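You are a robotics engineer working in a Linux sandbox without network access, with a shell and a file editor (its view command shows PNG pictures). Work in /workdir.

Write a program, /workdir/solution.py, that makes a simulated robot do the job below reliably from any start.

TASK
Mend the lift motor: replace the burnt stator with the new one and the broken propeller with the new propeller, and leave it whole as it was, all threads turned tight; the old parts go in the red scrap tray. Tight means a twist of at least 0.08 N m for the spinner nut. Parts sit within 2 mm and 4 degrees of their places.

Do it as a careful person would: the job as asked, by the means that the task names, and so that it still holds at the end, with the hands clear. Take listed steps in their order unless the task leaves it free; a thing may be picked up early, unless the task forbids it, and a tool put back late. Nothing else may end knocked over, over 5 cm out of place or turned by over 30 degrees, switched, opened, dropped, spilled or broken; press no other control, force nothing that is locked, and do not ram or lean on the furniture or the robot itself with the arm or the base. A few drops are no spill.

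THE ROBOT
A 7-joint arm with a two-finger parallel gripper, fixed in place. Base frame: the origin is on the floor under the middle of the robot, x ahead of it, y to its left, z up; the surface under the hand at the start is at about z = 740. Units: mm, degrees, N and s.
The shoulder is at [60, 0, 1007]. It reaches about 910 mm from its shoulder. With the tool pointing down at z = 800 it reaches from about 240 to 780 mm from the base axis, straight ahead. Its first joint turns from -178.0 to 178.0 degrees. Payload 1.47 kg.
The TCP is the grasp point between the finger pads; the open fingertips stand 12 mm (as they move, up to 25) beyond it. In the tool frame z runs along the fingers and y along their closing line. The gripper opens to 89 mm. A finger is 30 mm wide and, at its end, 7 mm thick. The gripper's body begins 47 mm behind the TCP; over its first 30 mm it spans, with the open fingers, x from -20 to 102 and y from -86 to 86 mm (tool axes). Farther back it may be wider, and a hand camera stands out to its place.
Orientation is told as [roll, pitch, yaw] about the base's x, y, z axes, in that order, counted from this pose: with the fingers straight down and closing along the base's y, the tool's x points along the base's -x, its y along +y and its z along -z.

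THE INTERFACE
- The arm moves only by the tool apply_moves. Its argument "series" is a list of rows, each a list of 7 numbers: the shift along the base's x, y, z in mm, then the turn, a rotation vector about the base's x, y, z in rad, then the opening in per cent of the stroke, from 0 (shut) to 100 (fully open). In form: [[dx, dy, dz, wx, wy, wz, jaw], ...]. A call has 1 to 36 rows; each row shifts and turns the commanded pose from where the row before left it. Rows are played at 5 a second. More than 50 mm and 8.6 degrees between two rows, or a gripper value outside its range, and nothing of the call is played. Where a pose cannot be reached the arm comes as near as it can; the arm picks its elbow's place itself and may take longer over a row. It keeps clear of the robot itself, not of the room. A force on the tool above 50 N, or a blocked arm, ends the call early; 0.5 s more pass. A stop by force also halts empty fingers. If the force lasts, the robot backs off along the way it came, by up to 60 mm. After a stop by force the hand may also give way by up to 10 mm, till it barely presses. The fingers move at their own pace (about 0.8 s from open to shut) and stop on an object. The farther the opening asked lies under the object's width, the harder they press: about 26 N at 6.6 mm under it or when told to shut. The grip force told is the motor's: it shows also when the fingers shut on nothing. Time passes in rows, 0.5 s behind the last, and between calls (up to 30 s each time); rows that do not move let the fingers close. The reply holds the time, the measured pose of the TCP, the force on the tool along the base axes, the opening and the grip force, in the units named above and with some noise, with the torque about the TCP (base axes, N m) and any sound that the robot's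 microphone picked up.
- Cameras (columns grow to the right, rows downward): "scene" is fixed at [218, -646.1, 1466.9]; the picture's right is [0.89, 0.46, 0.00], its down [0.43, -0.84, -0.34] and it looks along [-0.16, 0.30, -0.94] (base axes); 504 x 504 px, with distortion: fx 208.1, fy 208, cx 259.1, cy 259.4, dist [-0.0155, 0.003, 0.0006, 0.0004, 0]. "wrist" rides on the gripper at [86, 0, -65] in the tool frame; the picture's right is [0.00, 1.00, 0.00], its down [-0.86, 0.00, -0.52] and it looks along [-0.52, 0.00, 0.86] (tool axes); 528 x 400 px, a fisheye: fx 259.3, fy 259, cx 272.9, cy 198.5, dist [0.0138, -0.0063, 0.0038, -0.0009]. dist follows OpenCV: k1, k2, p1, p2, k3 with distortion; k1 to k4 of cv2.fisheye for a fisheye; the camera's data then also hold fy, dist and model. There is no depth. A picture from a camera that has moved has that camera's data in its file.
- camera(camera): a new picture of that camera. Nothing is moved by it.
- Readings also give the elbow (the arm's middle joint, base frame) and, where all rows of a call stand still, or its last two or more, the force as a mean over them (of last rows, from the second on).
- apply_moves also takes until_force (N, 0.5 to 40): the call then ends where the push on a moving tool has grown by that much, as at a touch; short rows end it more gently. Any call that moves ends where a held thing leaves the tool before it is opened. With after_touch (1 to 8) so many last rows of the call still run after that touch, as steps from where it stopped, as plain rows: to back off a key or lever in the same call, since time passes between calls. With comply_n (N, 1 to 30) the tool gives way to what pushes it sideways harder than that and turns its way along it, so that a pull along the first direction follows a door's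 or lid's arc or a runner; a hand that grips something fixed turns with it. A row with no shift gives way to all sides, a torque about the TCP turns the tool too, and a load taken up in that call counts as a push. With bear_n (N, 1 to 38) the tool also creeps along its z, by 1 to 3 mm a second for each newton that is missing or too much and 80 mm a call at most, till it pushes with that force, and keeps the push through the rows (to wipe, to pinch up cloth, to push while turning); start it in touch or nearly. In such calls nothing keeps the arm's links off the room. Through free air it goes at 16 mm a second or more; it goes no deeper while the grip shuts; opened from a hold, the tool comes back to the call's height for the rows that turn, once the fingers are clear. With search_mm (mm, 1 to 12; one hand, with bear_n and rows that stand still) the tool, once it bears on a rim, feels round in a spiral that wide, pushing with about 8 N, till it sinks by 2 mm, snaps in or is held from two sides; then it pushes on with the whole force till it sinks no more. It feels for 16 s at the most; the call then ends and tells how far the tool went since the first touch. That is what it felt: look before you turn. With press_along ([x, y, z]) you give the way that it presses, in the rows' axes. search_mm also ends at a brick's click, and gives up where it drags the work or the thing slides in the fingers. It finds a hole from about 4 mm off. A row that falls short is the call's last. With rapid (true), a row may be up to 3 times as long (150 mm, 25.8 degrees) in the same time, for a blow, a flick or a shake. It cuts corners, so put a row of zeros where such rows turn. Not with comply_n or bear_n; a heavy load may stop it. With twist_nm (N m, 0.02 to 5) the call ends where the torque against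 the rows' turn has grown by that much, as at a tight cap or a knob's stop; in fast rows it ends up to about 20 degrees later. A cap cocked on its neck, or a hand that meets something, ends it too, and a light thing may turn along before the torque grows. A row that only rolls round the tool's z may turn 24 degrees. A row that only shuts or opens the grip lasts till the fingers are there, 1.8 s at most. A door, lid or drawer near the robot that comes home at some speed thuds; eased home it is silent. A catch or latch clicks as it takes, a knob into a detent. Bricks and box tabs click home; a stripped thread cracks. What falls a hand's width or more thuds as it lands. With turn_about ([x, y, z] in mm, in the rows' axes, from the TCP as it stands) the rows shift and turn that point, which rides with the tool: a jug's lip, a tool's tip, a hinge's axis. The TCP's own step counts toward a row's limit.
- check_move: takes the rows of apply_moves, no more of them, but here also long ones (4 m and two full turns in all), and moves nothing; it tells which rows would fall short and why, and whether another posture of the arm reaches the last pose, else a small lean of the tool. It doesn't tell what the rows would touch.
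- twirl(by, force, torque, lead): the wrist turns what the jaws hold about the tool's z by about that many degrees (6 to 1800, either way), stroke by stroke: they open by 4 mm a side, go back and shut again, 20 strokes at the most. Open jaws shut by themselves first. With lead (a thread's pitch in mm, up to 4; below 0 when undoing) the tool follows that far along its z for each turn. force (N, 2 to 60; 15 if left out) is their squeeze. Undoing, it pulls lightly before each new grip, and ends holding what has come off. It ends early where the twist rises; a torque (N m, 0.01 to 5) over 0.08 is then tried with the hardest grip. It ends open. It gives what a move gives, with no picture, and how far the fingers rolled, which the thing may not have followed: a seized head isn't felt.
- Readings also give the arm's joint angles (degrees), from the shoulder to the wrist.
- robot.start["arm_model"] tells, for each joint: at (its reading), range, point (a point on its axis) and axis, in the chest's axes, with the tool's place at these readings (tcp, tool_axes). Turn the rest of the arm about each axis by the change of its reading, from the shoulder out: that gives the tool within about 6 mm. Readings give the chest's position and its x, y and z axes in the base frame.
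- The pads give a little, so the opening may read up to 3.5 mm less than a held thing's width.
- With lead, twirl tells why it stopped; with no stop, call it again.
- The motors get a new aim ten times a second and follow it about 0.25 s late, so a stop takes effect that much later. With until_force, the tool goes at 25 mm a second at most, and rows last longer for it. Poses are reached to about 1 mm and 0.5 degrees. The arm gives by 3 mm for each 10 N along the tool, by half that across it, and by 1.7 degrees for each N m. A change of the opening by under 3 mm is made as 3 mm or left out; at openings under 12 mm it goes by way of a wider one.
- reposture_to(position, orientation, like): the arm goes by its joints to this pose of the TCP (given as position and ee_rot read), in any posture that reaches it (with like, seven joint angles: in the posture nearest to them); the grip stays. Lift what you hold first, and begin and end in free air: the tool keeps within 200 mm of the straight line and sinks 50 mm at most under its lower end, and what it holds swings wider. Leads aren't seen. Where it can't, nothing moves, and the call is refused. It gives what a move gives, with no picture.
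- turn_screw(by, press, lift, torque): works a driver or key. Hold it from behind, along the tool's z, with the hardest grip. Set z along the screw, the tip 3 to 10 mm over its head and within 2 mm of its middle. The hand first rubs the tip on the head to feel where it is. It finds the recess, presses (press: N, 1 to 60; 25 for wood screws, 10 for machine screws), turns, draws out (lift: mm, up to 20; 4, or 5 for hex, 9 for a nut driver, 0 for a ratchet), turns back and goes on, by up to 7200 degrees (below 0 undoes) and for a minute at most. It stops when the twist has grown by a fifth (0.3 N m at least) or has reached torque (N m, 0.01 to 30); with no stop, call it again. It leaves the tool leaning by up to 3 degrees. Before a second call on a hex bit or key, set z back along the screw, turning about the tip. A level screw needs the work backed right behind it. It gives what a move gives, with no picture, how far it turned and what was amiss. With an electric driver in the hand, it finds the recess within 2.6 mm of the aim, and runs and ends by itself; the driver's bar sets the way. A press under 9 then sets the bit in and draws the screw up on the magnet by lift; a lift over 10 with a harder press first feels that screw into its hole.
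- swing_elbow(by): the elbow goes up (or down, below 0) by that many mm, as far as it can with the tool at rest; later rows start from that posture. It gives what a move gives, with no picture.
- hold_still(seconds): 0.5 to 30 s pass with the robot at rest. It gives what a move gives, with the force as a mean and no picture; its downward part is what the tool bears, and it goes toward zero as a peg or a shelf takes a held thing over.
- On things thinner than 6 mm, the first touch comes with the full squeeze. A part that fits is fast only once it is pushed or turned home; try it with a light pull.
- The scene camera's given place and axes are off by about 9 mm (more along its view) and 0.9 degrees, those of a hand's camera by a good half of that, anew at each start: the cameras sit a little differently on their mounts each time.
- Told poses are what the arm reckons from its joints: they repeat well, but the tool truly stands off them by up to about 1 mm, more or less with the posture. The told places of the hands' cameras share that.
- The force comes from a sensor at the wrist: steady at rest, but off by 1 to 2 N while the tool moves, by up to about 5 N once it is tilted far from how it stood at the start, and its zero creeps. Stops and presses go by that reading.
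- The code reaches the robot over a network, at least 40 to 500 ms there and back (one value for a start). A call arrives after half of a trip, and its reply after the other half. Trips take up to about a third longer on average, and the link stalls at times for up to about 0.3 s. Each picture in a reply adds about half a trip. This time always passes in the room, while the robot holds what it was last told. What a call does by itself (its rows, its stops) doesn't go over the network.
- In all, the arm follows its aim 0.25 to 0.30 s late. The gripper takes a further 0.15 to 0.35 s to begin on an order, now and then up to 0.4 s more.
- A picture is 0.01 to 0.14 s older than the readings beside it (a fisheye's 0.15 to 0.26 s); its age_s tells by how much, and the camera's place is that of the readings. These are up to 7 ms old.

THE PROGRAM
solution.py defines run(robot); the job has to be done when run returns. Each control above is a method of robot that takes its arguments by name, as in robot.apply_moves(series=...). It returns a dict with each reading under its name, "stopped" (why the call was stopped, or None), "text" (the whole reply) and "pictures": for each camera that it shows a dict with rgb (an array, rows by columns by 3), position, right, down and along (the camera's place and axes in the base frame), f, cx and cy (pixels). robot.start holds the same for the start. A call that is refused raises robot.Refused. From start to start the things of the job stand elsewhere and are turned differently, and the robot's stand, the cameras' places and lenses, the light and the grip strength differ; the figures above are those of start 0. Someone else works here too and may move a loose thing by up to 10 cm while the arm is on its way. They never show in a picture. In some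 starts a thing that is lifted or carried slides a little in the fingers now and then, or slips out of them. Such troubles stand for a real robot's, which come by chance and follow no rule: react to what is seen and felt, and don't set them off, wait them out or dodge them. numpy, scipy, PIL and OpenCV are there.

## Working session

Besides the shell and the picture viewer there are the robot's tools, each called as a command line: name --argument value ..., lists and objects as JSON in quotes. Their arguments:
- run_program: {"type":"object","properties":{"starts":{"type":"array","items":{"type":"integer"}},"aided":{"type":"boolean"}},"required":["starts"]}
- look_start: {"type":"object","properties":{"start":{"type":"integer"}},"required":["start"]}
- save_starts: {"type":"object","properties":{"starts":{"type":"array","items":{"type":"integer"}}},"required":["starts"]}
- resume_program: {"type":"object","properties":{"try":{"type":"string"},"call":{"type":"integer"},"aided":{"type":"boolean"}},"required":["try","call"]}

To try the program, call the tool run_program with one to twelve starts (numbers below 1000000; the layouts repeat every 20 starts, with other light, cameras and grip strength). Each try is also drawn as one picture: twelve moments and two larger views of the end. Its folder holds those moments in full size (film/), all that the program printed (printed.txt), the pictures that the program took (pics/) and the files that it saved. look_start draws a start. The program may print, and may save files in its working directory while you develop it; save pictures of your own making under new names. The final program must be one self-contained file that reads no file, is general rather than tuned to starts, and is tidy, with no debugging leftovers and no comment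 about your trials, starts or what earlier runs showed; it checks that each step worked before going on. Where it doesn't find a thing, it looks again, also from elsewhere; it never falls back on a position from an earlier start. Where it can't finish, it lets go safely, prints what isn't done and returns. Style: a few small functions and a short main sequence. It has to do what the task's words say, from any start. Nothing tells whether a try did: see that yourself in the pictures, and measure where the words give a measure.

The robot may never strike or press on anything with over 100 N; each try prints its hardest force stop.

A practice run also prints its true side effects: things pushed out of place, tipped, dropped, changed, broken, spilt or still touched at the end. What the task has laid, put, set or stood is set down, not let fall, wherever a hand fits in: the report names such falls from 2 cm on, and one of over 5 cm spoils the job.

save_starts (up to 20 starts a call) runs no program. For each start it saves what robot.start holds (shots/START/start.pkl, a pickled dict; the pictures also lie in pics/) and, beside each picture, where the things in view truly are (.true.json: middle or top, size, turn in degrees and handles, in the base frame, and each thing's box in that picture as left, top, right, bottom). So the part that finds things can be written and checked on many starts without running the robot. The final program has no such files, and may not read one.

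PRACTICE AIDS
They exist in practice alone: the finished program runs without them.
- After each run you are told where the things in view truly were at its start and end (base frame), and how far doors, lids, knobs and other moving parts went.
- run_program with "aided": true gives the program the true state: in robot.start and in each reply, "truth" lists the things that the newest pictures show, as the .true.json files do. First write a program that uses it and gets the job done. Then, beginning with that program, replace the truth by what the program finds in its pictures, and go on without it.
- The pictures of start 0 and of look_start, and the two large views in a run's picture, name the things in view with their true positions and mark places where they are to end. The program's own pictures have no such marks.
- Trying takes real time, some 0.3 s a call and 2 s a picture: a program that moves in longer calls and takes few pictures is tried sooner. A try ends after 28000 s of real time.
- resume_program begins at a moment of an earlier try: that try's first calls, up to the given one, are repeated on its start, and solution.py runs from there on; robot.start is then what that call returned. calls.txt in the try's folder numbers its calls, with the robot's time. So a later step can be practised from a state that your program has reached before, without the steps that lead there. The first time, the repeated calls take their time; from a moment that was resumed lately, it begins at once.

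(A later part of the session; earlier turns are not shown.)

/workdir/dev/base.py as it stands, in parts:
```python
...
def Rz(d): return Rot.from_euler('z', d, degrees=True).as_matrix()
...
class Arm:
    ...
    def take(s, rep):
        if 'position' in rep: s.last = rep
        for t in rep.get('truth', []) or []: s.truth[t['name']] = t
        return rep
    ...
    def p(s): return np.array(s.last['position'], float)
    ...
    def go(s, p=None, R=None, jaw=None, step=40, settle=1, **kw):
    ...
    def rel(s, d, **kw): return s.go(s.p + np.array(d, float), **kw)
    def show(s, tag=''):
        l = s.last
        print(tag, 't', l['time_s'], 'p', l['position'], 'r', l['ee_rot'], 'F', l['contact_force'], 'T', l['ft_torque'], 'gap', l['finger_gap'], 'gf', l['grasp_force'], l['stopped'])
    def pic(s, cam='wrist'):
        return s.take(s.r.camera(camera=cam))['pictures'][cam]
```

View /workdir/view/a.png

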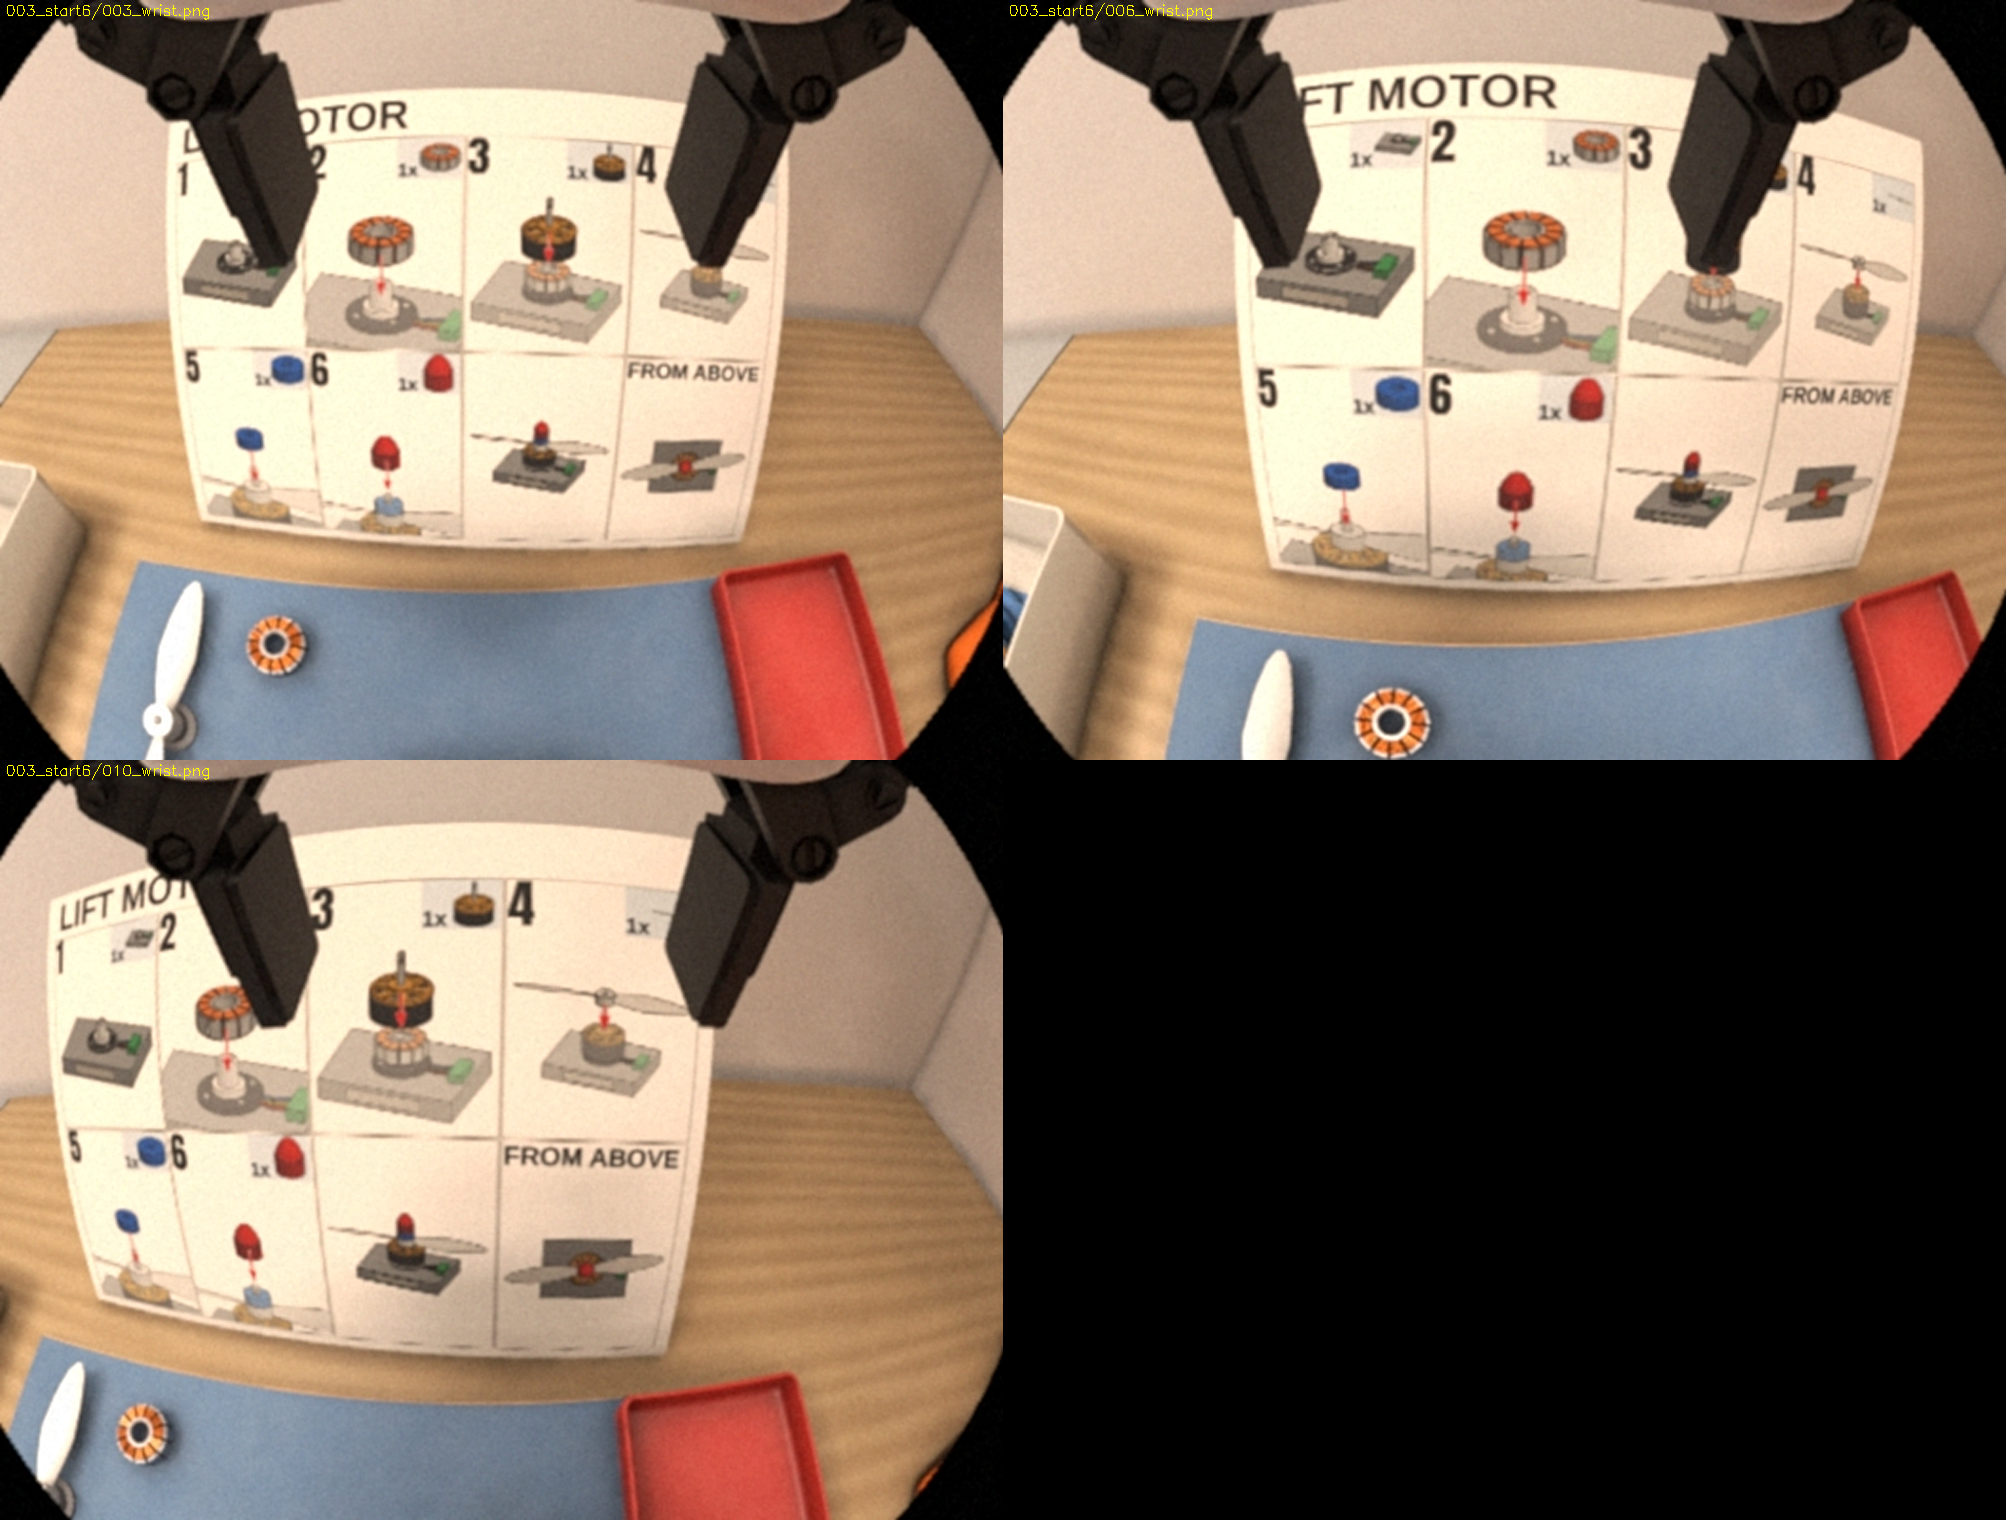

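View /workdir/view/b.png

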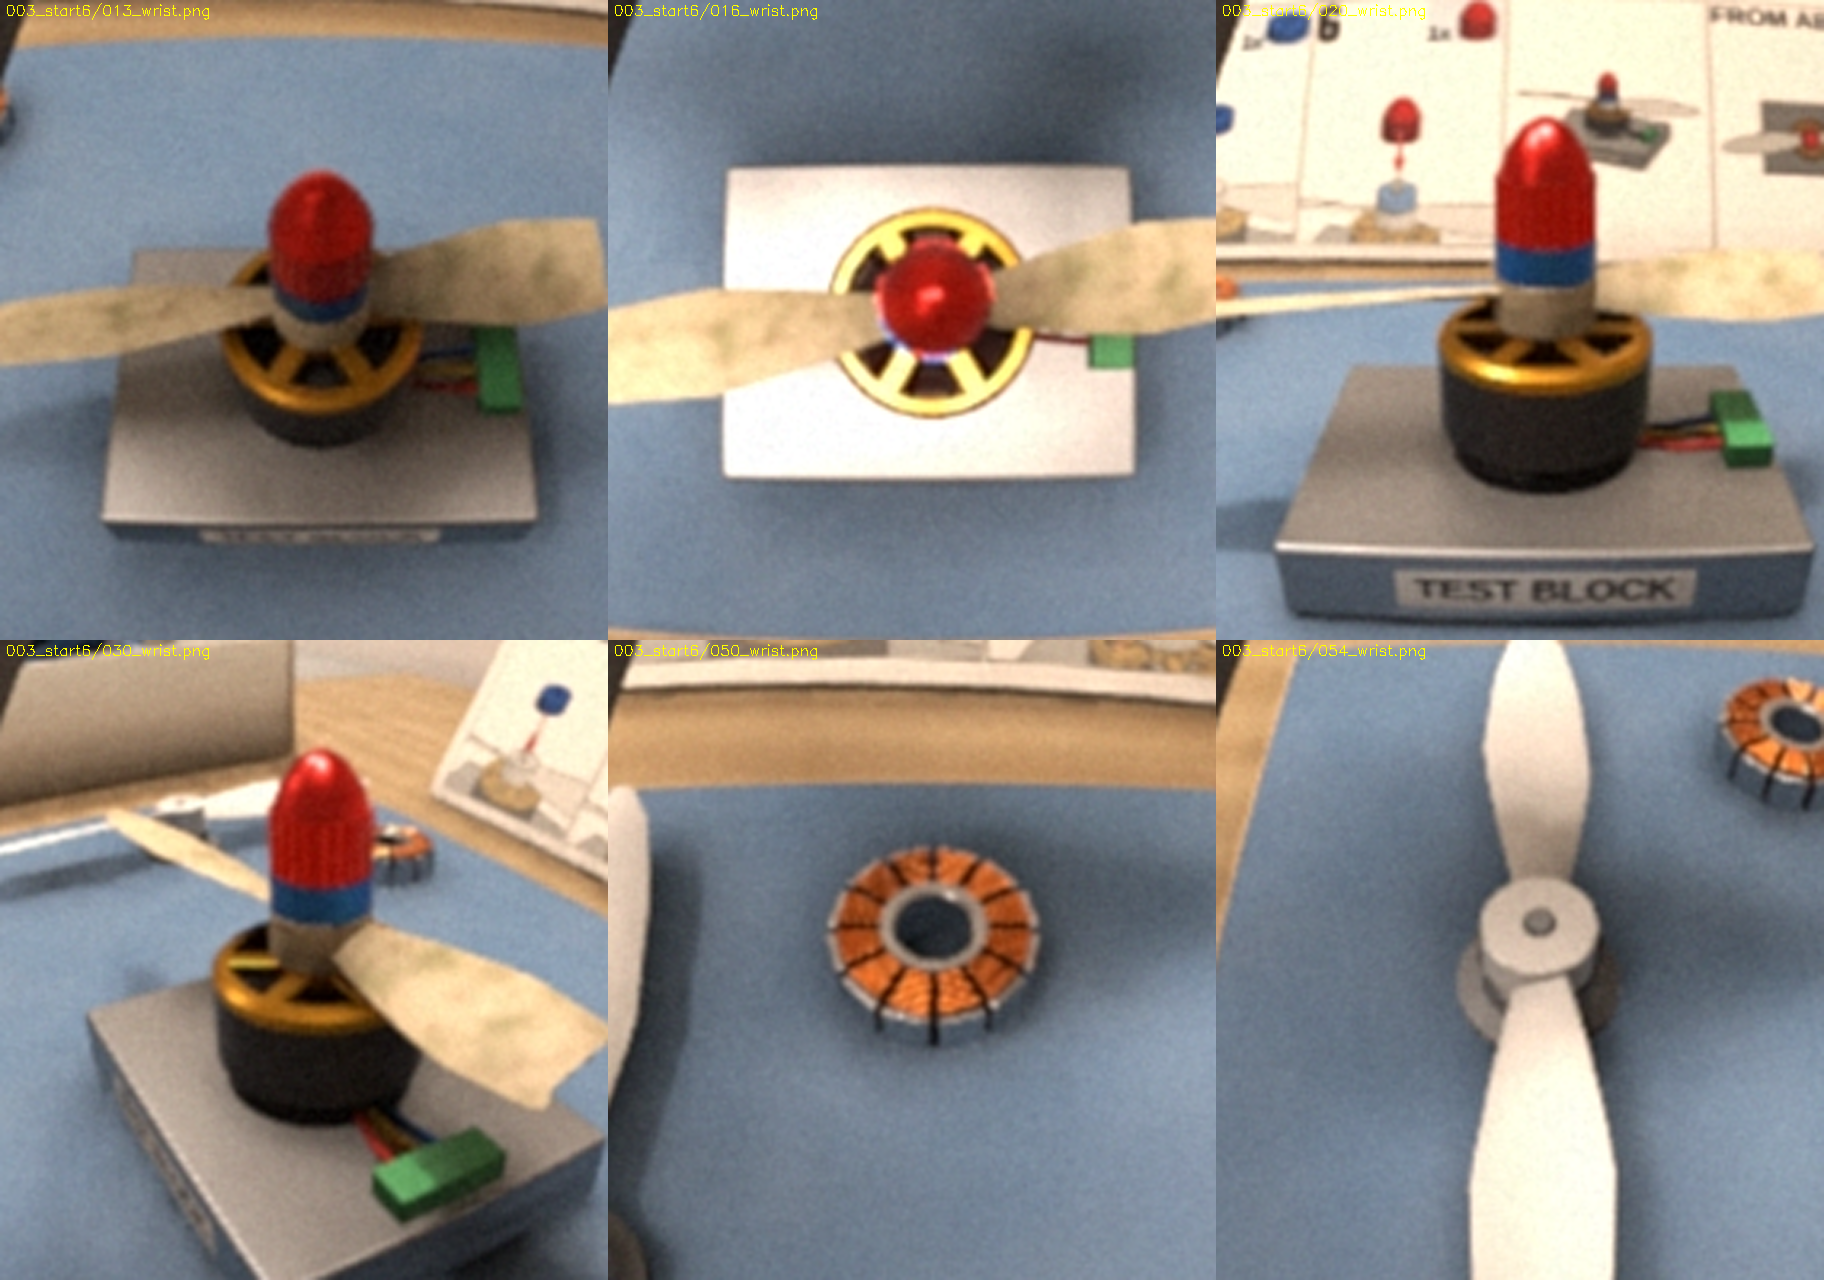

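```bash
cd /workdir; cat > dev/e2.py <<'E'
def run(robot):
    a = Arm(robot)
    m = np.array(a.truth['motor bell']['centre']); yaw = a.truth['motor bell']['yaw'] + 90
    B = Rz(yaw); H = Rz(yaw+90)
    spot = m + B @ [0, -105, 0]
    a.go([spot[0], spot[1], 900], H, settle=2); print(a.last['text'])
    for jaw in (100, 80, 65, 55, 45, 35, 25, 15, 0):
        a.go([spot[0], spot[1], 783], H, jaw=jaw, settle=5)
        a.show('above')
        rep = a.take(robot.apply_moves(series=[[0,0,-1,0,0,0,jaw]]*30, until_force=3))
        a.show('touch %d' % jaw)
        a.take(robot.hold_still(seconds=0.5)); a.show('   still'); print(a.last['mean force'])
    print(rep['text'])
    a.go([spot[0], spot[1], 900], H, jaw=45)
    a.go([m[0], m[1], 900], H, settle=2); a.show()
    a.go([m[0], m[1], 847], H, settle=2, step=15); a.show()
    a.pic()
E
cat dev/base.py dev/e2.py > solution.py
```

```text
(no output)
```

run_program --starts '[6]' --aided true

```text
start 6: the program ran to its end; ended at 65 s after 32 calls; force stops 0; side effects: none; picture: runs/004_start6/film.png
truly, at the start (base frame, mm): new stator middle [611.0, -386.0, 756.0], turned -90.0 degrees; new propeller middle [610.0, -291.0, 766.0], turned 135.0 degrees; propeller collar middle [436.0, -401.0, 816.0], turned -135.0 degrees; motor bell middle [436.0, -401.0, 802.0], turned -135.0 degrees; spinner nut middle [436.0, -401.0, 833.0], turned -135.0 degrees; burnt stator middle [436.0, -401.0, 785.0], turned -135.0 degrees; broken propeller middle [445.0, -389.0, 806.0], turned -127.0 degrees; lift scrap top [314.0, -573.0, 753.0], turned -135.0 degrees; motor test block middle [436.0, -401.0, 771.0], turned -135.0 degrees; red scrap tray middle [314.0, -573.0, 761.0], turned -135.0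 degrees; blue project board middle [461.0, -426.0, 756.0], turned -135.0 degrees
truly, at the end (base frame, mm): new stator middle [611.0, -386.0, 756.0], turned -90.0 degrees; new propeller middle [610.0, -291.0, 766.0], turned 135.0 degrees; propeller collar middle [436.0, -401.0, 816.0], turned -135.0 degrees; motor bell middle [436.0, -401.0, 802.0], turned -135.0 degrees; spinner nut middle [436.0, -401.0, 833.0], turned -135.0 degrees; burnt stator middle [436.0, -401.0, 785.0], turned -135.0 degrees; broken propeller middle [445.0, -389.0, 806.0], turned -127.0 degrees; lift scrap top [314.0, -573.0, 753.0], turned -135.0 degrees; motor test block middle [436.0, -401.0, 771.0], turned -135.0 degrees; blue project board middle [461.0, -426.0, 756.0], turned -135.0 degrees; red scrap tray middle [314.0, -573.0, 761.0], turned -135.0 degrees; lift motor leaflet middle [656.0, -599.0, 873.0], turned -137.0 degrees; landing pad middle [137.0, -722.0, 764.0], its own corners [[139.0, -731.0, 741.0], [147.0, -606.0, 750.0], [165.0, -677.0, 830.0], [130.0, -875.0, 741.0]], 19% lying open
 42.7 p [361.3, -475.1, 773.6] r [0.0, 0.0, 44.9] F [0.0, 0.3, 0.5] T [-0.02, 0.0, 0.0] gap 30.0 gf 0.0 None
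[0.12, 0.28, 0.54]
above t 44.5 p [361.8, -475.5, 783.2] r [0.1, 0.0, 45.4] F [-0.2, 0.4, 0.0] T [-0.06, -0.04, 0.0] gap 22.0 gf 0.1 None
touch 25 t 47.4 p [362.1, -475.7, 774.1] r [0.1, 0.0, 45.4] F [0.1, 0.5, 1.0] T [-0.06, 0.02, 0.0] gap 22.0 gf 0.0 stopped in row 11: the force on the tool changed by as much as was asked; the commanded pose now lies on the row's line, as far along as the tool got
   still t 48.5 p [362.1, -475.7, 774.1] r [0.1, 0.0, 45.4] F [0.0, 0.4, 0.8] T [-0.04, 0.01, 0.01] gap 22.0 gf 0.0 None
[0.12, 0.43, 0.68]
above t 50.3 p [361.8, -475.4, 782.5] r [0.1, 0.0, 44.9] F [0.0, 0.2, -0.1] T [-0.02, -0.01, 0.01] gap 12.8 gf 0.1 None
touch 15 t 53.2 p [361.7, -475.1, 774.1] r [0.1, 0.0, 44.9] F [-0.1, 0.4, 0.7] T [-0.02, 0.0, 0.01] gap 12.8 gf 0.0 stopped in row 12: the force on the tool changed by as much as was asked; the commanded pose now lies on the row's line, as far along as the tool got
   still t 54.3 p [361.8, -475.2, 774.1] r [0.1, 0.0, 44.9] F [-0.1, 0.4, 0.4] T [-0.03, -0.01, 0.01] gap 12.8 gf 0.0 None
[-0.16, 0.43, 0.53]
above t 56.1 p [361.8, -475.3, 783.0] r [0.1, 0.0, 44.9] F [0.2, 0.4, 0.3] T [-0.05, 0.02, 0.0] gap 0.0 gf 22.8 None
touch 0 t 59.0 p [361.4, -475.3, 773.1] r [0.1, 0.0, 44.9] F [-0.1, 0.3, 0.5] T [-0.01, -0.03, 0.0] gap 0.0 gf 22.4 stopped in row 12: the force on the tool changed by as much as was asked; the commanded pose now lies on the row's line, as far along as the tool got
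   still t 60.1 p [361.4, -475.3, 773.1] r [0.1, 0.0, 44.9] F [-0.2, 0.3, 0.3] T [-0.02, -0.03, 0.01] gap 0.0 gf 22.7 None
[-0.12, 0.32, 0.38]
time_s: 59.0
position: [361.4, -475.3, 773.1]
ee_rot: [0.1, 0.0, 44.9]
contact_force: [-0.1, 0.3, 0.5]
ft_torque: [-0.01, -0.03, 0.0]
finger_gap: 0.0
grasp_force: 22.4
joint angles: [-56.7, 32.7, -1.0, 105.8, 0.8, 41.6, 77.0]
elbow: [169.8, -170.0, 1225.0]
joints allow a turn about the tool's z of: [130.0, -290.0]
chest position: [-0.1, 0.1, 1007.1]
chest axes: [[1.0, 0.0, 0.0], [0.0, 1.0, 0.0], [0.0, 0.0, 1.0]]
stopped in row 12: the force on the tool changed by as much as was asked; the commanded pose now lies on the row's line, as far along as the tool got
 t 63.3 p [436.8, -401.1, 899.9] r [-0.2, 0.1, 45.0] F [0.0, 0.0, 0.0] T [-0.01, -0.01, 0.01] gap 40.0 gf 0.0 None
 t 65.1 p [435.8, -400.5, 846.6] r [0.2, 0.0, 45.0] F [0.2, 0.3, 0.2] T [-0.04, 0.03, 0.0] gap 40.0 gf 0.1 None
```

```bash
cd /workdir; cat runs/004*/printed.txt; tail -3 runs/004*/calls.txt
```

```text
time_s: 2.4
position: [361.5, -475.1, 899.9]
ee_rot: [-0.1, 0.1, 44.9]
contact_force: [0.2, -0.4, 0.4]
mean force: [0.22, -0.39, -0.17]
ft_torque: [0.07, 0.02, -0.01]
finger_gap: 88.8
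grasp_force: 0.1
joint angles: [-57.7, 21.1, 0.2, 100.8, -0.1, 58.0, 77.6]
elbow: [143.0, -130.9, 1260.9]
joints allow a turn about the tool's z of: [100.0, -290.0]
chest position: [-0.1, 0.1, 1007.1]
chest axes: [[1.0, 0.0, 0.0], [0.0, 1.0, 0.0], [0.0, 0.0, 1.0]]
above t 4.6 p [361.8, -474.6, 783.2] r [-0.1, 0.1, 44.9] F [-0.1, 0.2, 0.1] T [-0.01, -0.02, 0.0] gap 88.8 gf 0.1 None
touch 100 t 10.1 p [362.1, -475.2, 761.3] r [0.0, 0.0, 44.9] F [0.1, 0.0, 0.6] T [0.03, 0.0, 0.0] gap 88.8 gf 0.0 stopped in row 25: the force on the tool changed by as much as was asked; the commanded pose now lies on the row's line, as far along as the tool got
   still t 11.1 p [362.1, -475.2, 761.3] r [0.0, 0.1, 44.9] F [0.0, 0.1, 0.5] T [0.01, 0.01, 0.0] gap 88.8 gf 0.1 None
[0.12, 0.06, 0.54]
above t 12.9 p [361.9, -475.0, 782.2] r [0.0, 0.1, 44.9] F [-0.2, 0.1, 0.1] T [-0.01, -0.04, 0.0] gap 70.8 gf 0.0 None
touch 80 t 17.0 p [361.8, -475.0, 767.1] r [0.0, 0.0, 44.9] F [-0.1, 0.0, 0.6] T [-0.01, -0.03, 0.01] gap 70.8 gf 0.0 stopped in row 18: the force on the tool changed by as much as was asked; the commanded pose now lies on the row's line, as far along as the tool got
   still t 18.1 p [361.8, -475.0, 767.1] r [0.0, 0.0, 44.9] F [-0.2, 0.1, 0.3] T [0.0, -0.05, 0.01] gap 70.8 gf 0.0 None
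[-0.2, 0.03, 0.37]
above t 19.9 p [361.7, -474.7, 783.1] r [0.0, 0.0, 45.4] F [0.1, 0.0, 0.1] T [0.0, 0.0, 0.0] gap 58.0 gf 0.1 None
touch 65 t 23.7 p [361.9, -475.6, 770.3] r [0.0, 0.0, 45.4] F [0.1, 0.0, 1.0] T [0.02, 0.01, 0.0] gap 58.0 gf 0.9 stopped in row 16: the force on the tool changed by as much as was asked; the commanded pose now lies on the row's line, as far along as the tool got
   still t 24.7 p [361.9, -475.6, 770.3] r [0.0, 0.0, 45.4] F [0.2, 0.3, 0.7] T [-0.01, 0.02, 0.0] gap 58.0 gf 0.5 None
[0.17, 0.23, 0.73]
above t 26.5 p [361.6, -474.7, 783.1] r [0.0, 0.0, 44.9] F [0.0, -0.1, 0.1] T [0.01, -0.01, 0.0] gap 48.8 gf 0.1 None
touch 55 t 29.7 p [361.7, -475.0, 771.8] r [0.0, 0.0, 44.9] F [0.1, 0.4, 0.9] T [-0.03, 0.0, 0.01] gap 48.8 gf 0.0 stopped in row 13: the force on the tool changed by as much as was asked; the commanded pose now lies on the row's line, as far along as the tool got
   still t 30.8 p [361.7, -475.0, 771.8] r [0.0, 0.0, 44.9] F [0.1, 0.3, 0.5] T [-0.03, -0.01, 0.0] gap 48.8 gf 0.1 None
[0.08, 0.31, 0.6]
above t 32.6 p [361.8, -474.9, 783.1] r [0.0, 0.0, 44.9] F [0.3, 0.3, 0.1] T [-0.04, 0.04, -0.01] gap 40.0 gf 0.1 None
touch 45 t 35.9 p [362.0, -474.9, 772.7] r [0.0, 0.0, 44.9] F [-0.2, 0.2, 0.8] T [-0.02, -0.02, 0.01] gap 40.0 gf 0.0 stopped in row 13: the force on the tool changed by as much as was asked; the commanded pose now lies on the row's line, as far along as the tool got
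   still t 36.9 p [362.0, -475.0, 772.7] r [0.0, 0.0, 44.9] F [-0.1, 0.3, 0.5] T [-0.03, -0.01, 0.01] gap 40.0 gf 0.1 None
[-0.11, 0.31, 0.5]
above t 38.7 p [361.7, -474.6, 782.6] r [0.0, 0.0, 44.9] F [0.1, 0.1, -0.1] T [-0.02, 0.0, -0.01] gap 30.0 gf 0.0 None
touch 35 t 41.6 p [361.3, -475.1, 773.6] r [0.0, 0.0, 44.9] F [0.1, 0.3, 0.9] T [-0.02, 0.01, 0.0] gap 30.0 gf 0.0 stopped in row 12: the force on the tool changed by as much as was asked; the commanded pose now lies on the row's line, as far along as the tool got
   still t 42.7 p [361.3, -475.1, 773.6] r [0.0, 0.0, 44.9] F [0.0, 0.3, 0.5] T [-0.02, 0.0, 0.0] gap 30.0 gf 0.0 None
[0.12, 0.28, 0.54]
above t 44.5 p [361.8, -475.5, 783.2] r [0.1, 0.0, 45.4] F [-0.2, 0.4, 0.0] T [-0.06, -0.04, 0.0] gap 22.0 gf 0.1 None
touch 25 t 47.4 p [362.1, -475.7, 774.1] r [0.1, 0.0, 45.4] F [0.1, 0.5, 1.0] T [-0.06, 0.02, 0.0] gap 22.0 gf 0.0 stopped in row 11: the force on the tool changed by as much as was asked; the commanded pose now lies on the row's line, as far along as the tool got
   still t 48.5 p [362.1, -475.7, 774.1] r [0.1, 0.0, 45.4] F [0.0, 0.4, 0.8] T [-0.04, 0.01, 0.01] gap 22.0 gf 0.0 None
[0.12, 0.43, 0.68]
above t 50.3 p [361.8, -475.4, 782.5] r [0.1, 0.0, 44.9] F [0.0, 0.2, -0.1] T [-0.02, -0.01, 0.01] gap 12.8 gf 0.1 None
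touch 15 t 53.2 p [361.7, -475.1, 774.1] r [0.1, 0.0, 44.9] F [-0.1, 0.4, 0.7] T [-0.02, 0.0, 0.01] gap 12.8 gf 0.0 stopped in row 12: the force on the tool changed by as much as was asked; the commanded pose now lies on the row's line, as far along as the tool got
   still t 54.3 p [361.8, -475.2, 774.1] r [0.1, 0.0, 44.9] F [-0.1, 0.4, 0.4] T [-0.03, -0.01, 0.01] gap 12.8 gf 0.0 None
[-0.16, 0.43, 0.53]
above t 56.1 p [361.8, -475.3, 783.0] r [0.1, 0.0, 44.9] F [0.2, 0.4, 0.3] T [-0.05, 0.02, 0.0] gap 0.0 gf 22.8 None
touch 0 t 59.0 p [361.4, -475.3, 773.1] r [0.1, 0.0, 44.9] F [-0.1, 0.3, 0.5] T [-0.01, -0.03, 0.0] gap 0.0 gf 22.4 stopped in row 12: the force on the tool changed by as much as was asked; the commanded pose now lies on the row's line, as far along as the tool got
   still t 60.1 p [361.4, -475.3, 773.1] r [0.1, 0.0, 44.9] F [-0.2, 0.3, 0.3] T [-0.02, -0.03, 0.01] gap 0.0 gf 22.7 None
[-0.12, 0.32, 0.38]
time_s: 59.0
position: [361.4, -475.3, 773.1]
ee_rot: [0.1, 0.0, 44.9]
contact_force: [-0.1, 0.3, 0.5]
ft_torque: [-0.01, -0.03, 0.0]
finger_gap: 0.0
grasp_force: 22.4
joint angles: [-56.7, 32.7, -1.0, 105.8, 0.8, 41.6, 77.0]
elbow: [169.8, -170.0, 1225.0]
joints allow a turn about the tool's z of: [130.0, -290.0]
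chest position: [-0.1, 0.1, 1007.1]
chest axes: [[1.0, 0.0, 0.0], [0.0, 1.0, 0.0], [0.0, 0.0, 1.0]]
stopped in row 12: the force on the tool changed by as much as was asked; the commanded pose now lies on the row's line, as far along as the tool got
 t 63.3 p [436.8, -401.1, 899.9] r [-0.2, 0.1, 45.0] F [0.0, 0.0, 0.0] T [-0.01, -0.01, 0.01] gap 40.0 gf 0.0 None
 t 65.1 p [435.8, -400.5, 846.6] r [0.2, 0.0, 45.0] F [0.2, 0.3, 0.2] T [-0.04, 0.03, 0.0] gap 40.0 gf 0.1 None
30 63.3 s apply_moves
31 65.1 s apply_moves
32 65.2 s camera
```

```bash
cd /workdir; cat > dev/e3.py <<'E'
def run(robot):
    a = Arm(robot)
    a.rel([0,0,40], settle=2)
    c = a.p.copy()
    def mv(d, n=1, settle=2, **kw):
        nonlocal c
        d = np.array(d, float); c = c + d
        a.take(robot.apply_moves(series=[[*(d/n), 0,0,0,45]]*n + [[0,0,0,0,0,0,45]]*settle, **kw))
        print(d, 'err', np.round(a.p - c, 2), a.last['ee_rot'], a.last['time_s'])
    mv([0,0,0]); mv([0,0,0])
    for i in range(6): mv([0.2,0,0])
    for i in range(6): mv([-0.2,0,0])
    for i in range(4): mv([0,0.3,0])
    for i in range(4): mv([0,0,0.3])
    for i in range(2):
        mv([20,0,0]); mv([-20,0,0]); mv([0,20,0]); mv([0,-20,0]); mv([0,0,20]); mv([0,0,-20]); 
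    mv([0,0,20], n=4, settle=0); mv([0,0,0]); mv([0,0,-20], n=4, settle=0); mv([0,0,0]); mv([0,0,0], settle=10)
E
cat dev/base.py dev/e3.py > solution.py
```

```text
(no output)
```

resume_program --try "004_start6" --call 32 --aided true

```text
start 6: the program ran to its end; ended at 115 s after 40 calls; force stops 0; side effects: none; picture: runs/005_start6/film.png
truly, at the start (base frame, mm): new stator middle [611.0, -386.0, 756.0], turned -90.0 degrees; new propeller middle [610.0, -291.0, 766.0], turned 135.0 degrees; propeller collar middle [436.0, -401.0, 816.0], turned -135.0 degrees; motor bell middle [436.0, -401.0, 802.0], turned -135.0 degrees; spinner nut middle [436.0, -401.0, 833.0], turned -135.0 degrees; burnt stator middle [436.0, -401.0, 785.0], turned -135.0 degrees; broken propeller middle [445.0, -389.0, 806.0], turned -127.0 degrees; lift scrap top [314.0, -573.0, 753.0], turned -135.0 degrees; motor test block middle [436.0, -401.0, 771.0], turned -135.0 degrees; red scrap tray middle [314.0, -573.0, 761.0], turned -135.0 degrees; blue project board middle [461.0, -426.0, 756.0], turned -135.0 degrees
truly, at the end (base frame, mm): new stator middle [611.0, -386.0, 756.0], turned -90.0 degrees; new propeller middle [610.0, -291.0, 766.0], turned 135.0 degrees; propeller collar middle [436.0, -401.0, 816.0], turned -135.0 degrees; motor bell middle [436.0, -401.0, 802.0], turned -135.0 degrees; spinner nut middle [436.0, -401.0, 833.0], turned -135.0 degrees; burnt stator middle [436.0, -401.0, 785.0], turned -135.0 degrees; broken propeller middle [445.0, -389.0, 806.0], turned -127.0 degrees; lift scrap top [314.0, -573.0, 753.0], turned -135.0 degrees; motor test block middle [436.0, -401.0, 771.0], turned -135.0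 degrees; blue project board middle [461.0, -426.0, 756.0], turned -135.0 degrees; red scrap tray middle [314.0, -573.0, 761.0], turned -135.0 degrees; lift motor leaflet middle [656.0, -599.0, 873.0], turned -137.0 degrees
[0. 0. 0.] err [ 0.   0.1 -0.2] [0.2, 0.0, 45.0] 67.7
[0. 0. 0.] err [ 0.   0.1 -0.1] [0.2, 0.0, 45.0] 68.9
[0.2 0.  0. ] err [-0.2  0.1 -0.1] [0.2, 0.0, 45.0] 70.0
[0.2 0.  0. ] err [-0.4  0.1 -0.1] [0.2, 0.0, 45.0] 71.2
[0.2 0.  0. ] err [-0.6  0.1 -0.1] [0.2, 0.0, 45.0] 72.4
[0.2 0.  0. ] err [ 0.6 -0.4 -0.2] [0.2, 0.0, 45.0] 73.6
[0.2 0.  0. ] err [ 0.4 -0.4 -0.2] [0.2, 0.0, 45.0] 74.8
[0.2 0.  0. ] err [ 0.2 -0.4 -0.2] [0.2, 0.0, 45.0] 76.0
[-0.2  0.   0. ] err [ 0.4 -0.4 -0.2] [0.2, 0.0, 45.0] 77.2
[-0.2  0.   0. ] err [ 0.6 -0.4 -0.2] [0.2, 0.0, 45.0] 78.4
[-0.2  0.   0. ] err [ 0.8 -0.4 -0.2] [0.2, 0.0, 45.0] 79.6
[-0.2  0.   0. ] err [-0.1  0.  -0.1] [0.2, 0.0, 45.0] 80.8
[-0.2  0.   0. ] err [ 0.1  0.  -0.1] [0.2, 0.0, 45.0] 82.0
[-0.2  0.   0. ] err [ 0.3  0.  -0.1] [0.2, 0.0, 45.0] 83.2
[0.  0.3 0. ] err [ 0.3 -0.3 -0.1] [0.2, 0.0, 45.0] 84.4
[0.  0.3 0. ] err [ 0.3 -0.6 -0.1] [0.2, 0.0, 45.0] 85.6
[0.  0.3 0. ] err [ 0.4 -0.9 -0.1] [0.2, 0.0, 45.0] 86.7
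[0.  0.3 0. ] err [-0.4 -0.2 -0.4] [0.2, 0.0, 45.0] 87.9
[0.  0.  0.3] err [-0.4 -0.2 -0.7] [0.2, 0.0, 45.0] 89.1
[0.  0.  0.3] err [-0.4 -0.2 -1. ] [0.2, 0.0, 45.0] 90.3
[0.  0.  0.3] err [-0.4 -0.3 -0.1] [0.2, 0.0, 45.0] 91.5
[0.  0.  0.3] err [-0.4 -0.3 -0.4] [0.2, 0.0, 45.0] 92.7
[20.  0.  0.] err [-0.5 -0.1 -0.3] [0.2, 0.0, 45.0] 93.9
[-20.   0.   0.] err [ 0.3  0.2 -0.6] [0.2, 0.0, 45.0] 95.1
[ 0. 20.  0.] err [-0.1  0.  -0.4] [0.2, 0.0, 45.0] 96.3
[  0. -20.   0.] err [ 0.1 -0.2 -0.1] [0.2, 0.0, 45.0] 97.5
[ 0.  0. 20.] err [ 0.  -0.4 -0.3] [0.2, 0.0, 45.0] 98.6
[  0.   0. -20.] err [ 0.1 -0.2 -0.4] [0.2, 0.1, 45.0] 99.8
[20.  0.  0.] err [0.2 0.2 0. ] [0.2, 0.1, 45.0] 101.0
[-20.   0.   0.] err [ 0.2  0.4 -0.4] [0.2, 0.0, 45.0] 102.2
[ 0. 20.  0.] err [ 0.3 -0.2 -0.3] [0.2, 0.1, 45.0] 103.4
[  0. -20.   0.] err [ 0.1  0.  -0.1] [0.2, 0.0, 45.0] 104.6
[ 0.  0. 20.] err [ 0.1  0.2 -0.2] [0.2, 0.1, 45.0] 105.8
[  0.   0. -20.] err [ 0.5 -0.3 -0.5] [0.2, 0.0, 45.0] 107.0
[ 0.  0. 20.] err [ 0.   0.4 -0.1] [0.2, 0.0, 45.0] 108.3
[0. 0. 0.] err [ 0.1  0.3 -0.2] [0.2, 0.0, 45.0] 109.5
[  0.   0. -20.] err [ 0.4 -0.1 -0.2] [0.2, 0.0, 45.0] 110.9
[0. 0. 0.] err [ 0.4 -0.1  0.2] [0.2, 0.0, 45.0] 112.1
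[0. 0. 0.] err [ 0.4 -0.1  0.1] [0.2, 0.0, 45.0] 114.9
```

```bash
cd /workdir; ls runs
```

```text
002_start1
003_start6
004_start6
005_start6
```

```bash
cd /workdir; cat > dev/base.py <<'E'
import numpy as np, cv2, pickle, json
from scipy.spatial.transform import Rotation as Rot
R0 = np.diag([-1.0, 1.0, -1.0])
def Rz(d): return Rot.from_euler('z', d, degrees=True).as_matrix()
def Ry(d): return Rot.from_euler('y', d, degrees=True).as_matrix()
def Rx(d): return Rot.from_euler('x', d, degrees=True).as_matrix()
def reach(gap): return np.interp(gap, [0,12.8,22,30,40,48.8,58,70.8,88.8],[24.6,25.1,25.1,24.6,23.7,22.8,21.3,18.1,12.3])
class Arm:
    def __init__(s, robot):
        s.r = robot; s.last = robot.start; s.gap = robot.start['finger_gap'] if robot.start['grasp_force'] < 5 else 0
        s.truth = {}; s.take(robot.start); s.sync()
    def take(s, rep):
        if 'position' in rep: s.last = rep
        for t in rep.get('truth', []) or []: s.truth[t['name']] = t
        return rep
    def sync(s): s.cp, s.cR = s.p, s.R
    @property
    def jaw(s): return float(min(100, s.gap/0.889))
    @property
    def p(s): return np.array(s.last['position'], float)
    @property
    def R(s): return Rot.from_euler('xyz', s.last['ee_rot'], degrees=True).as_matrix()
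    def go(s, p=None, R=None, gap=None, step=30, settle=1, **kw):
        p = s.cp if p is None else np.array(p, float); R = s.cR if R is None else R
        d = p - s.cp; w = Rot.from_matrix(R @ s.cR.T).as_rotvec()
        if gap is not None: s.gap = gap
        n = int(max(1, np.ceil(np.linalg.norm(d)/step), np.ceil(np.degrees(np.linalg.norm(w))/8)))
        rows = [[*(d/n), *(w/n), s.jaw]]*n + [[0]*6+[s.jaw]]*settle
        s.cp, s.cR = p, R
        while rows:
            rep = s.take(s.r.apply_moves(series=[[float(x) for x in r] for r in rows[:36]], **kw)); rows = rows[36:]
            if rep['stopped']:
                print('STOPPED', rep['stopped'])
                f = np.dot(s.p - (p-d), d)/max(np.dot(d,d),1e-9); s.cp = p - d + f*d
                break
        return rep
    def rel(s, d, **kw): return s.go(s.cp + np.array(d, float), **kw)
    def z(s, z, **kw): return s.go([s.cp[0], s.cp[1], z], **kw)
    def grip(s, gap):
        s.go(gap=gap, settle=2); s.show('grip')
    def show(s, tag=''):
        l = s.last
        print(tag, 't', l['time_s'], 'p', l['position'], 'r', l['ee_rot'], 'F', l.get('mean force', l['contact_force']), 'T', l['ft_torque'], 'gap', l['finger_gap'], 'gf', l['grasp_force'], l['stopped'] or '', [x for x in l['text'].split('\n') if x.split(':')[0] not in ('time_s','position','ee_rot','contact_force','mean force','ft_torque','finger_gap','grasp_force','joint angles','elbow',"joints allow a turn about the tool's z of",'chest position','chest axes') and x != l['stopped']])
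    def pic(s, cam='wrist'):
        return s.take(s.r.camera(camera=cam))['pictures'][cam]
    def tr(s, *names):
        for n in names: print('   truth', {k:v for k,v in s.truth[n].items() if k not in ('size','box')})
E
cat > dev/e4.py <<'E'
def run(robot):
    a = Arm(robot)
    m = np.array([436.3,-401.0]); H = Rz(45)
    a.go([*m, 847], H); a.show()
    a.grip(0); a.pic()
    a.grip(30)
    for k in range(4):
        rep = a.take(robot.twirl(by=-360, force=20, lead=-1.5)); a.show('twirl'); a.pic(); a.tr('spinner nut','motor bell','broken propeller','propeller collar')
        if rep['grasp_force'] > 5: break
    print(rep.keys())
E
cat dev/base.py dev/e4.py > solution.py
```

```text
(no output)
```

resume_program --try "004_start6" --call 32 --aided true

```text
start 6: the program ran to its end; ended at 204 s after 12 calls; force stops 0; side effects: none; picture: runs/006_start6/film.png
truly, at the start (base frame, mm): new stator middle [611.0, -386.0, 756.0], turned -90.0 degrees; new propeller middle [610.0, -291.0, 766.0], turned 135.0 degrees; propeller collar middle [436.0, -401.0, 816.0], turned -135.0 degrees; motor bell middle [436.0, -401.0, 802.0], turned -135.0 degrees; spinner nut middle [436.0, -401.0, 833.0], turned -135.0 degrees; burnt stator middle [436.0, -401.0, 785.0], turned -135.0 degrees; broken propeller middle [445.0, -389.0, 806.0], turned -127.0 degrees; lift scrap top [314.0, -573.0, 753.0], turned -135.0 degrees; motor test block middle [436.0, -401.0, 771.0], turned -135.0 degrees; red scrap tray middle [314.0, -573.0, 761.0], turned -135.0 degrees; blue project board middle [461.0, -426.0, 756.0], turned -135.0 degrees
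truly, at the end (base frame, mm): new stator middle [611.0, -386.0, 756.0], turned -90.0 degrees; new propeller middle [610.0, -291.0, 766.0], turned 135.0 degrees; propeller collar middle [436.0, -401.0, 816.0], turned -135.0 degrees; motor bell middle [436.0, -401.0, 802.0], turned -135.0 degrees; spinner nut middle [436.0, -401.0, 837.0], turned -145.0 degrees; burnt stator middle [436.0, -401.0, 785.0], turned -135.0 degrees; broken propeller middle [445.0, -389.0, 806.0], turned -127.0 degrees; lift scrap top [314.0, -573.0, 753.0], turned -135.0 degrees; motor test block middle [436.0, -401.0, 771.0], turned -135.0 degrees; blue project board middle [461.0, -426.0, 756.0], turned -135.0 degrees; red scrap tray middle [314.0, -573.0, 761.0], turned -135.0 degrees; lift motor leaflet middle [656.0, -599.0, 873.0], turned -137.0 degrees; landing pad middle [137.0, -722.0, 764.0], its own corners [[139.0, -731.0, 741.0], [147.0, -606.0, 750.0], [165.0, -677.0, 830.0], [130.0, -875.0, 741.0]], 19% lying open
76.0, 828.0]}
   truth {'name': 'broken propeller', 'centre': [445.0, -389.0, 806.0], 'yaw': -127.0, 'tilt': 0, 'foot_top_z': [801.0, 812.0]}
   truth {'name': 'propeller collar', 'centre': [436.0, -401.0, 816.0], 'yaw': -135.0, 'tilt': 0, 'foot_top_z': [812.0, 820.0]}
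twirl t 136.1 p [435.9, -400.9, 848.9] r [0.4, -0.1, -135.7] F [0.12, -0.2, 0.32] T [0.05, 0.0, 0.01] gap 32.0 gf 0.2  ['fingers rolled: -360.0', 'strokes: 4']
   truth {'name': 'spinner nut', 'centre': [436.0, -401.0, 835.0], 'yaw': -137.0, 'tilt': 0, 'foot_top_z': [822.0, 847.0]}
   truth {'name': 'motor bell', 'centre': [436.0, -401.0, 802.0], 'yaw': -135.0, 'tilt': 0, 'foot_top_z': [776.0, 828.0]}
   truth {'name': 'broken propeller', 'centre': [445.0, -389.0, 806.0], 'yaw': -127.0, 'tilt': 0, 'foot_top_z': [801.0, 812.0]}
   truth {'name': 'propeller collar', 'centre': [436.0, -401.0, 816.0], 'yaw': -135.0, 'tilt': 0, 'foot_top_z': [812.0, 820.0]}
twirl t 170.0 p [435.8, -401.0, 850.4] r [0.5, -0.1, -135.5] F [0.33, -0.33, 0.03] T [0.06, 0.05, 0.01] gap 32.0 gf 0.0  ['fingers rolled: -360.0', 'strokes: 4']
   truth {'name': 'spinner nut', 'centre': [436.0, -401.0, 836.0], 'yaw': -139.0, 'tilt': 0, 'foot_top_z': [823.0, 848.0]}
   truth {'name': 'motor bell', 'centre': [436.0, -401.0, 802.0], 'yaw': -135.0, 'tilt': 0, 'foot_top_z': [776.0, 828.0]}
   truth {'name': 'broken propeller', 'centre': [445.0, -389.0, 806.0], 'yaw': -127.0, 'tilt': 0, 'foot_top_z': [801.0, 812.0]}
   truth {'name': 'propeller collar', 'centre': [436.0, -401.0, 816.0], 'yaw': -135.0, 'tilt': 0, 'foot_top_z': [812.0, 820.0]}
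twirl t 203.6 p [435.9, -401.0, 850.9] r [0.5, -0.1, -135.1] F [0.07, -0.08, 0.12] T [0.03, 0.02, 0.01] gap 31.6 gf 0.1  ['fingers rolled: -360.0', 'strokes: 4']
   truth {'name': 'spinner nut', 'centre': [436.0, -401.0, 837.0], 'yaw': -145.0, 'tilt': 0, 'foot_top_z': [824.0, 849.0]}
   truth {'name': 'motor bell', 'centre': [436.0, -401.0, 802.0], 'yaw': -135.0, 'tilt': 0, 'foot_top_z': [776.0, 828.0]}
   truth {'name': 'broken propeller', 'centre': [445.0, -389.0, 806.0], 'yaw': -127.0, 'tilt': 0, 'foot_top_z': [801.0, 812.0]}
   truth {'name': 'propeller collar', 'centre': [436.0, -401.0, 816.0], 'yaw': -135.0, 'tilt': 0, 'foot_top_z': [812.0, 820.0]}
dict_keys(['stopped', 'text', 'time_s', 'position', 'ee_rot', 'contact_force', 'mean force', 'ft_torque', 'finger_gap', 'grasp_force', 'joint angles', 'elbow', 'chest position', 'chest axes', 'fingers rolled', 'strokes', 'truth', 'pictures'])
```

```bash
cd /workdir; cat runs/006*/printed.txt
```

```text
 t 66.3 p [436.3, -401.4, 846.6] r [0.2, 0.0, 45.0] F [0.4, 0.2, 0.2] T [-0.02, 0.04, 0.01] gap 40.0 gf 0.0  []
grip t 68.1 p [436.1, -401.1, 846.6] r [0.3, 0.0, 45.0] F [-0.31, 0.71, 0.43] T [0.02, 0.06, 0.01] gap 20.8 gf 27.9  []
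grip t 69.8 p [436.0, -401.1, 846.6] r [0.3, 0.0, 45.0] F [0.18, 0.26, 0.2] T [0.0, 0.06, 0.0] gap 30.0 gf 0.1  []
twirl t 102.2 p [436.3, -400.4, 847.5] r [0.3, -0.3, -135.8] F [0.54, -0.27, 0.13] T [0.05, 0.08, 0.01] gap 32.0 gf 0.0  ['fingers rolled: -360.0', 'strokes: 4']
   truth {'name': 'spinner nut', 'centre': [436.0, -401.0, 834.0], 'yaw': -136.0, 'tilt': 0, 'foot_top_z': [821.0, 846.0]}
   truth {'name': 'motor bell', 'centre': [436.0, -401.0, 802.0], 'yaw': -135.0, 'tilt': 0, 'foot_top_z': [776.0, 828.0]}
   truth {'name': 'broken propeller', 'centre': [445.0, -389.0, 806.0], 'yaw': -127.0, 'tilt': 0, 'foot_top_z': [801.0, 812.0]}
   truth {'name': 'propeller collar', 'centre': [436.0, -401.0, 816.0], 'yaw': -135.0, 'tilt': 0, 'foot_top_z': [812.0, 820.0]}
twirl t 136.1 p [435.9, -400.9, 848.9] r [0.4, -0.1, -135.7] F [0.12, -0.2, 0.32] T [0.05, 0.0, 0.01] gap 32.0 gf 0.2  ['fingers rolled: -360.0', 'strokes: 4']
   truth {'name': 'spinner nut', 'centre': [436.0, -401.0, 835.0], 'yaw': -137.0, 'tilt': 0, 'foot_top_z': [822.0, 847.0]}
   truth {'name': 'motor bell', 'centre': [436.0, -401.0, 802.0], 'yaw': -135.0, 'tilt': 0, 'foot_top_z': [776.0, 828.0]}
   truth {'name': 'broken propeller', 'centre': [445.0, -389.0, 806.0], 'yaw': -127.0, 'tilt': 0, 'foot_top_z': [801.0, 812.0]}
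   truth {'name': 'propeller collar', 'centre': [436.0, -401.0, 816.0], 'yaw': -135.0, 'tilt': 0, 'foot_top_z': [812.0, 820.0]}
twirl t 170.0 p [435.8, -401.0, 850.4] r [0.5, -0.1, -135.5] F [0.33, -0.33, 0.03] T [0.06, 0.05, 0.01] gap 32.0 gf 0.0  ['fingers rolled: -360.0', 'strokes: 4']
   truth {'name': 'spinner nut', 'centre': [436.0, -401.0, 836.0], 'yaw': -139.0, 'tilt': 0, 'foot_top_z': [823.0, 848.0]}
   truth {'name': 'motor bell', 'centre': [436.0, -401.0, 802.0], 'yaw': -135.0, 'tilt': 0, 'foot_top_z': [776.0, 828.0]}
   truth {'name': 'broken propeller', 'centre': [445.0, -389.0, 806.0], 'yaw': -127.0, 'tilt': 0, 'foot_top_z': [801.0, 812.0]}
   truth {'name': 'propeller collar', 'centre': [436.0, -401.0, 816.0], 'yaw': -135.0, 'tilt': 0, 'foot_top_z': [812.0, 820.0]}
twirl t 203.6 p [435.9, -401.0, 850.9] r [0.5, -0.1, -135.1] F [0.07, -0.08, 0.12] T [0.03, 0.02, 0.01] gap 31.6 gf 0.1  ['fingers rolled: -360.0', 'strokes: 4']
   truth {'name': 'spinner nut', 'centre': [436.0, -401.0, 837.0], 'yaw': -145.0, 'tilt': 0, 'foot_top_z': [824.0, 849.0]}
   truth {'name': 'motor bell', 'centre': [436.0, -401.0, 802.0], 'yaw': -135.0, 'tilt': 0, 'foot_top_z': [776.0, 828.0]}
   truth {'name': 'broken propeller', 'centre': [445.0, -389.0, 806.0], 'yaw': -127.0, 'tilt': 0, 'foot_top_z': [801.0, 812.0]}
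   truth {'name': 'propeller collar', 'centre': [436.0, -401.0, 816.0], 'yaw': -135.0, 'tilt': 0, 'foot_top_z': [812.0, 820.0]}
dict_keys(['stopped', 'text', 'time_s', 'position', 'ee_rot', 'contact_force', 'mean force', 'ft_torque', 'finger_gap', 'grasp_force', 'joint angles', 'elbow', 'chest position', 'chest axes', 'fingers rolled', 'strokes', 'truth', 'pictures'])
```

```bash
cd /workdir; cat >> dev/base.py <<'E'
    def roll(s, deg, dz=0.0, pre=0, post=1, per=24, **kw):
        n = int(np.ceil(abs(deg)/per - 1e-6))
        rows = [[0,0,0,0,0,0,s.jaw]]*pre + [[0,0,dz/n,0,0,np.radians(deg)/n*0.9999,s.jaw]]*n + [[0,0,0,0,0,0,s.jaw]]*post
        rep = s.take(s.r.apply_moves(series=[[float(x) for x in r] for r in rows], **kw))
        s.cp = s.cp + [0,0,dz]; s.cR = Rz(deg) @ s.cR
        if rep['stopped']: print('STOPPED', rep['stopped']); s.sync()
        return rep
import time
T0 = time.time()
def wall(): print('   wall', round(time.time()-T0,1))
E
cat > dev/e5.py <<'E'
def run(robot):
    a = Arm(robot)
    m = np.array([436.0,-401.0]); yaw=-45; H = Rz(yaw+90); B = Rz(yaw)
    a.go([*m, 847], Rz(yaw+30), gap=30); a.show(); wall()
    for k in range(12):
        a.grip(0)
        a.roll(300, 300/360, post=2); a.show('turned'); print(a.last['joint angles'])
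        a.rel([0,0,1.5], settle=2); a.show('pull'); wall()
        if a.last['mean force'][2] > -1.5: break
        a.rel([0,0,-1.5], settle=0)
        a.go(gap=28, settle=0)
        a.roll(-300, post=0)
    a.pic(); a.tr('spinner nut'); wall()
    a.rel([0,0,15], step=5); a.show('lifted')
    a.roll(-240); a.pic(); wall()
E
cat dev/base.py dev/e5.py > solution.py
```

```text
(no output)
```

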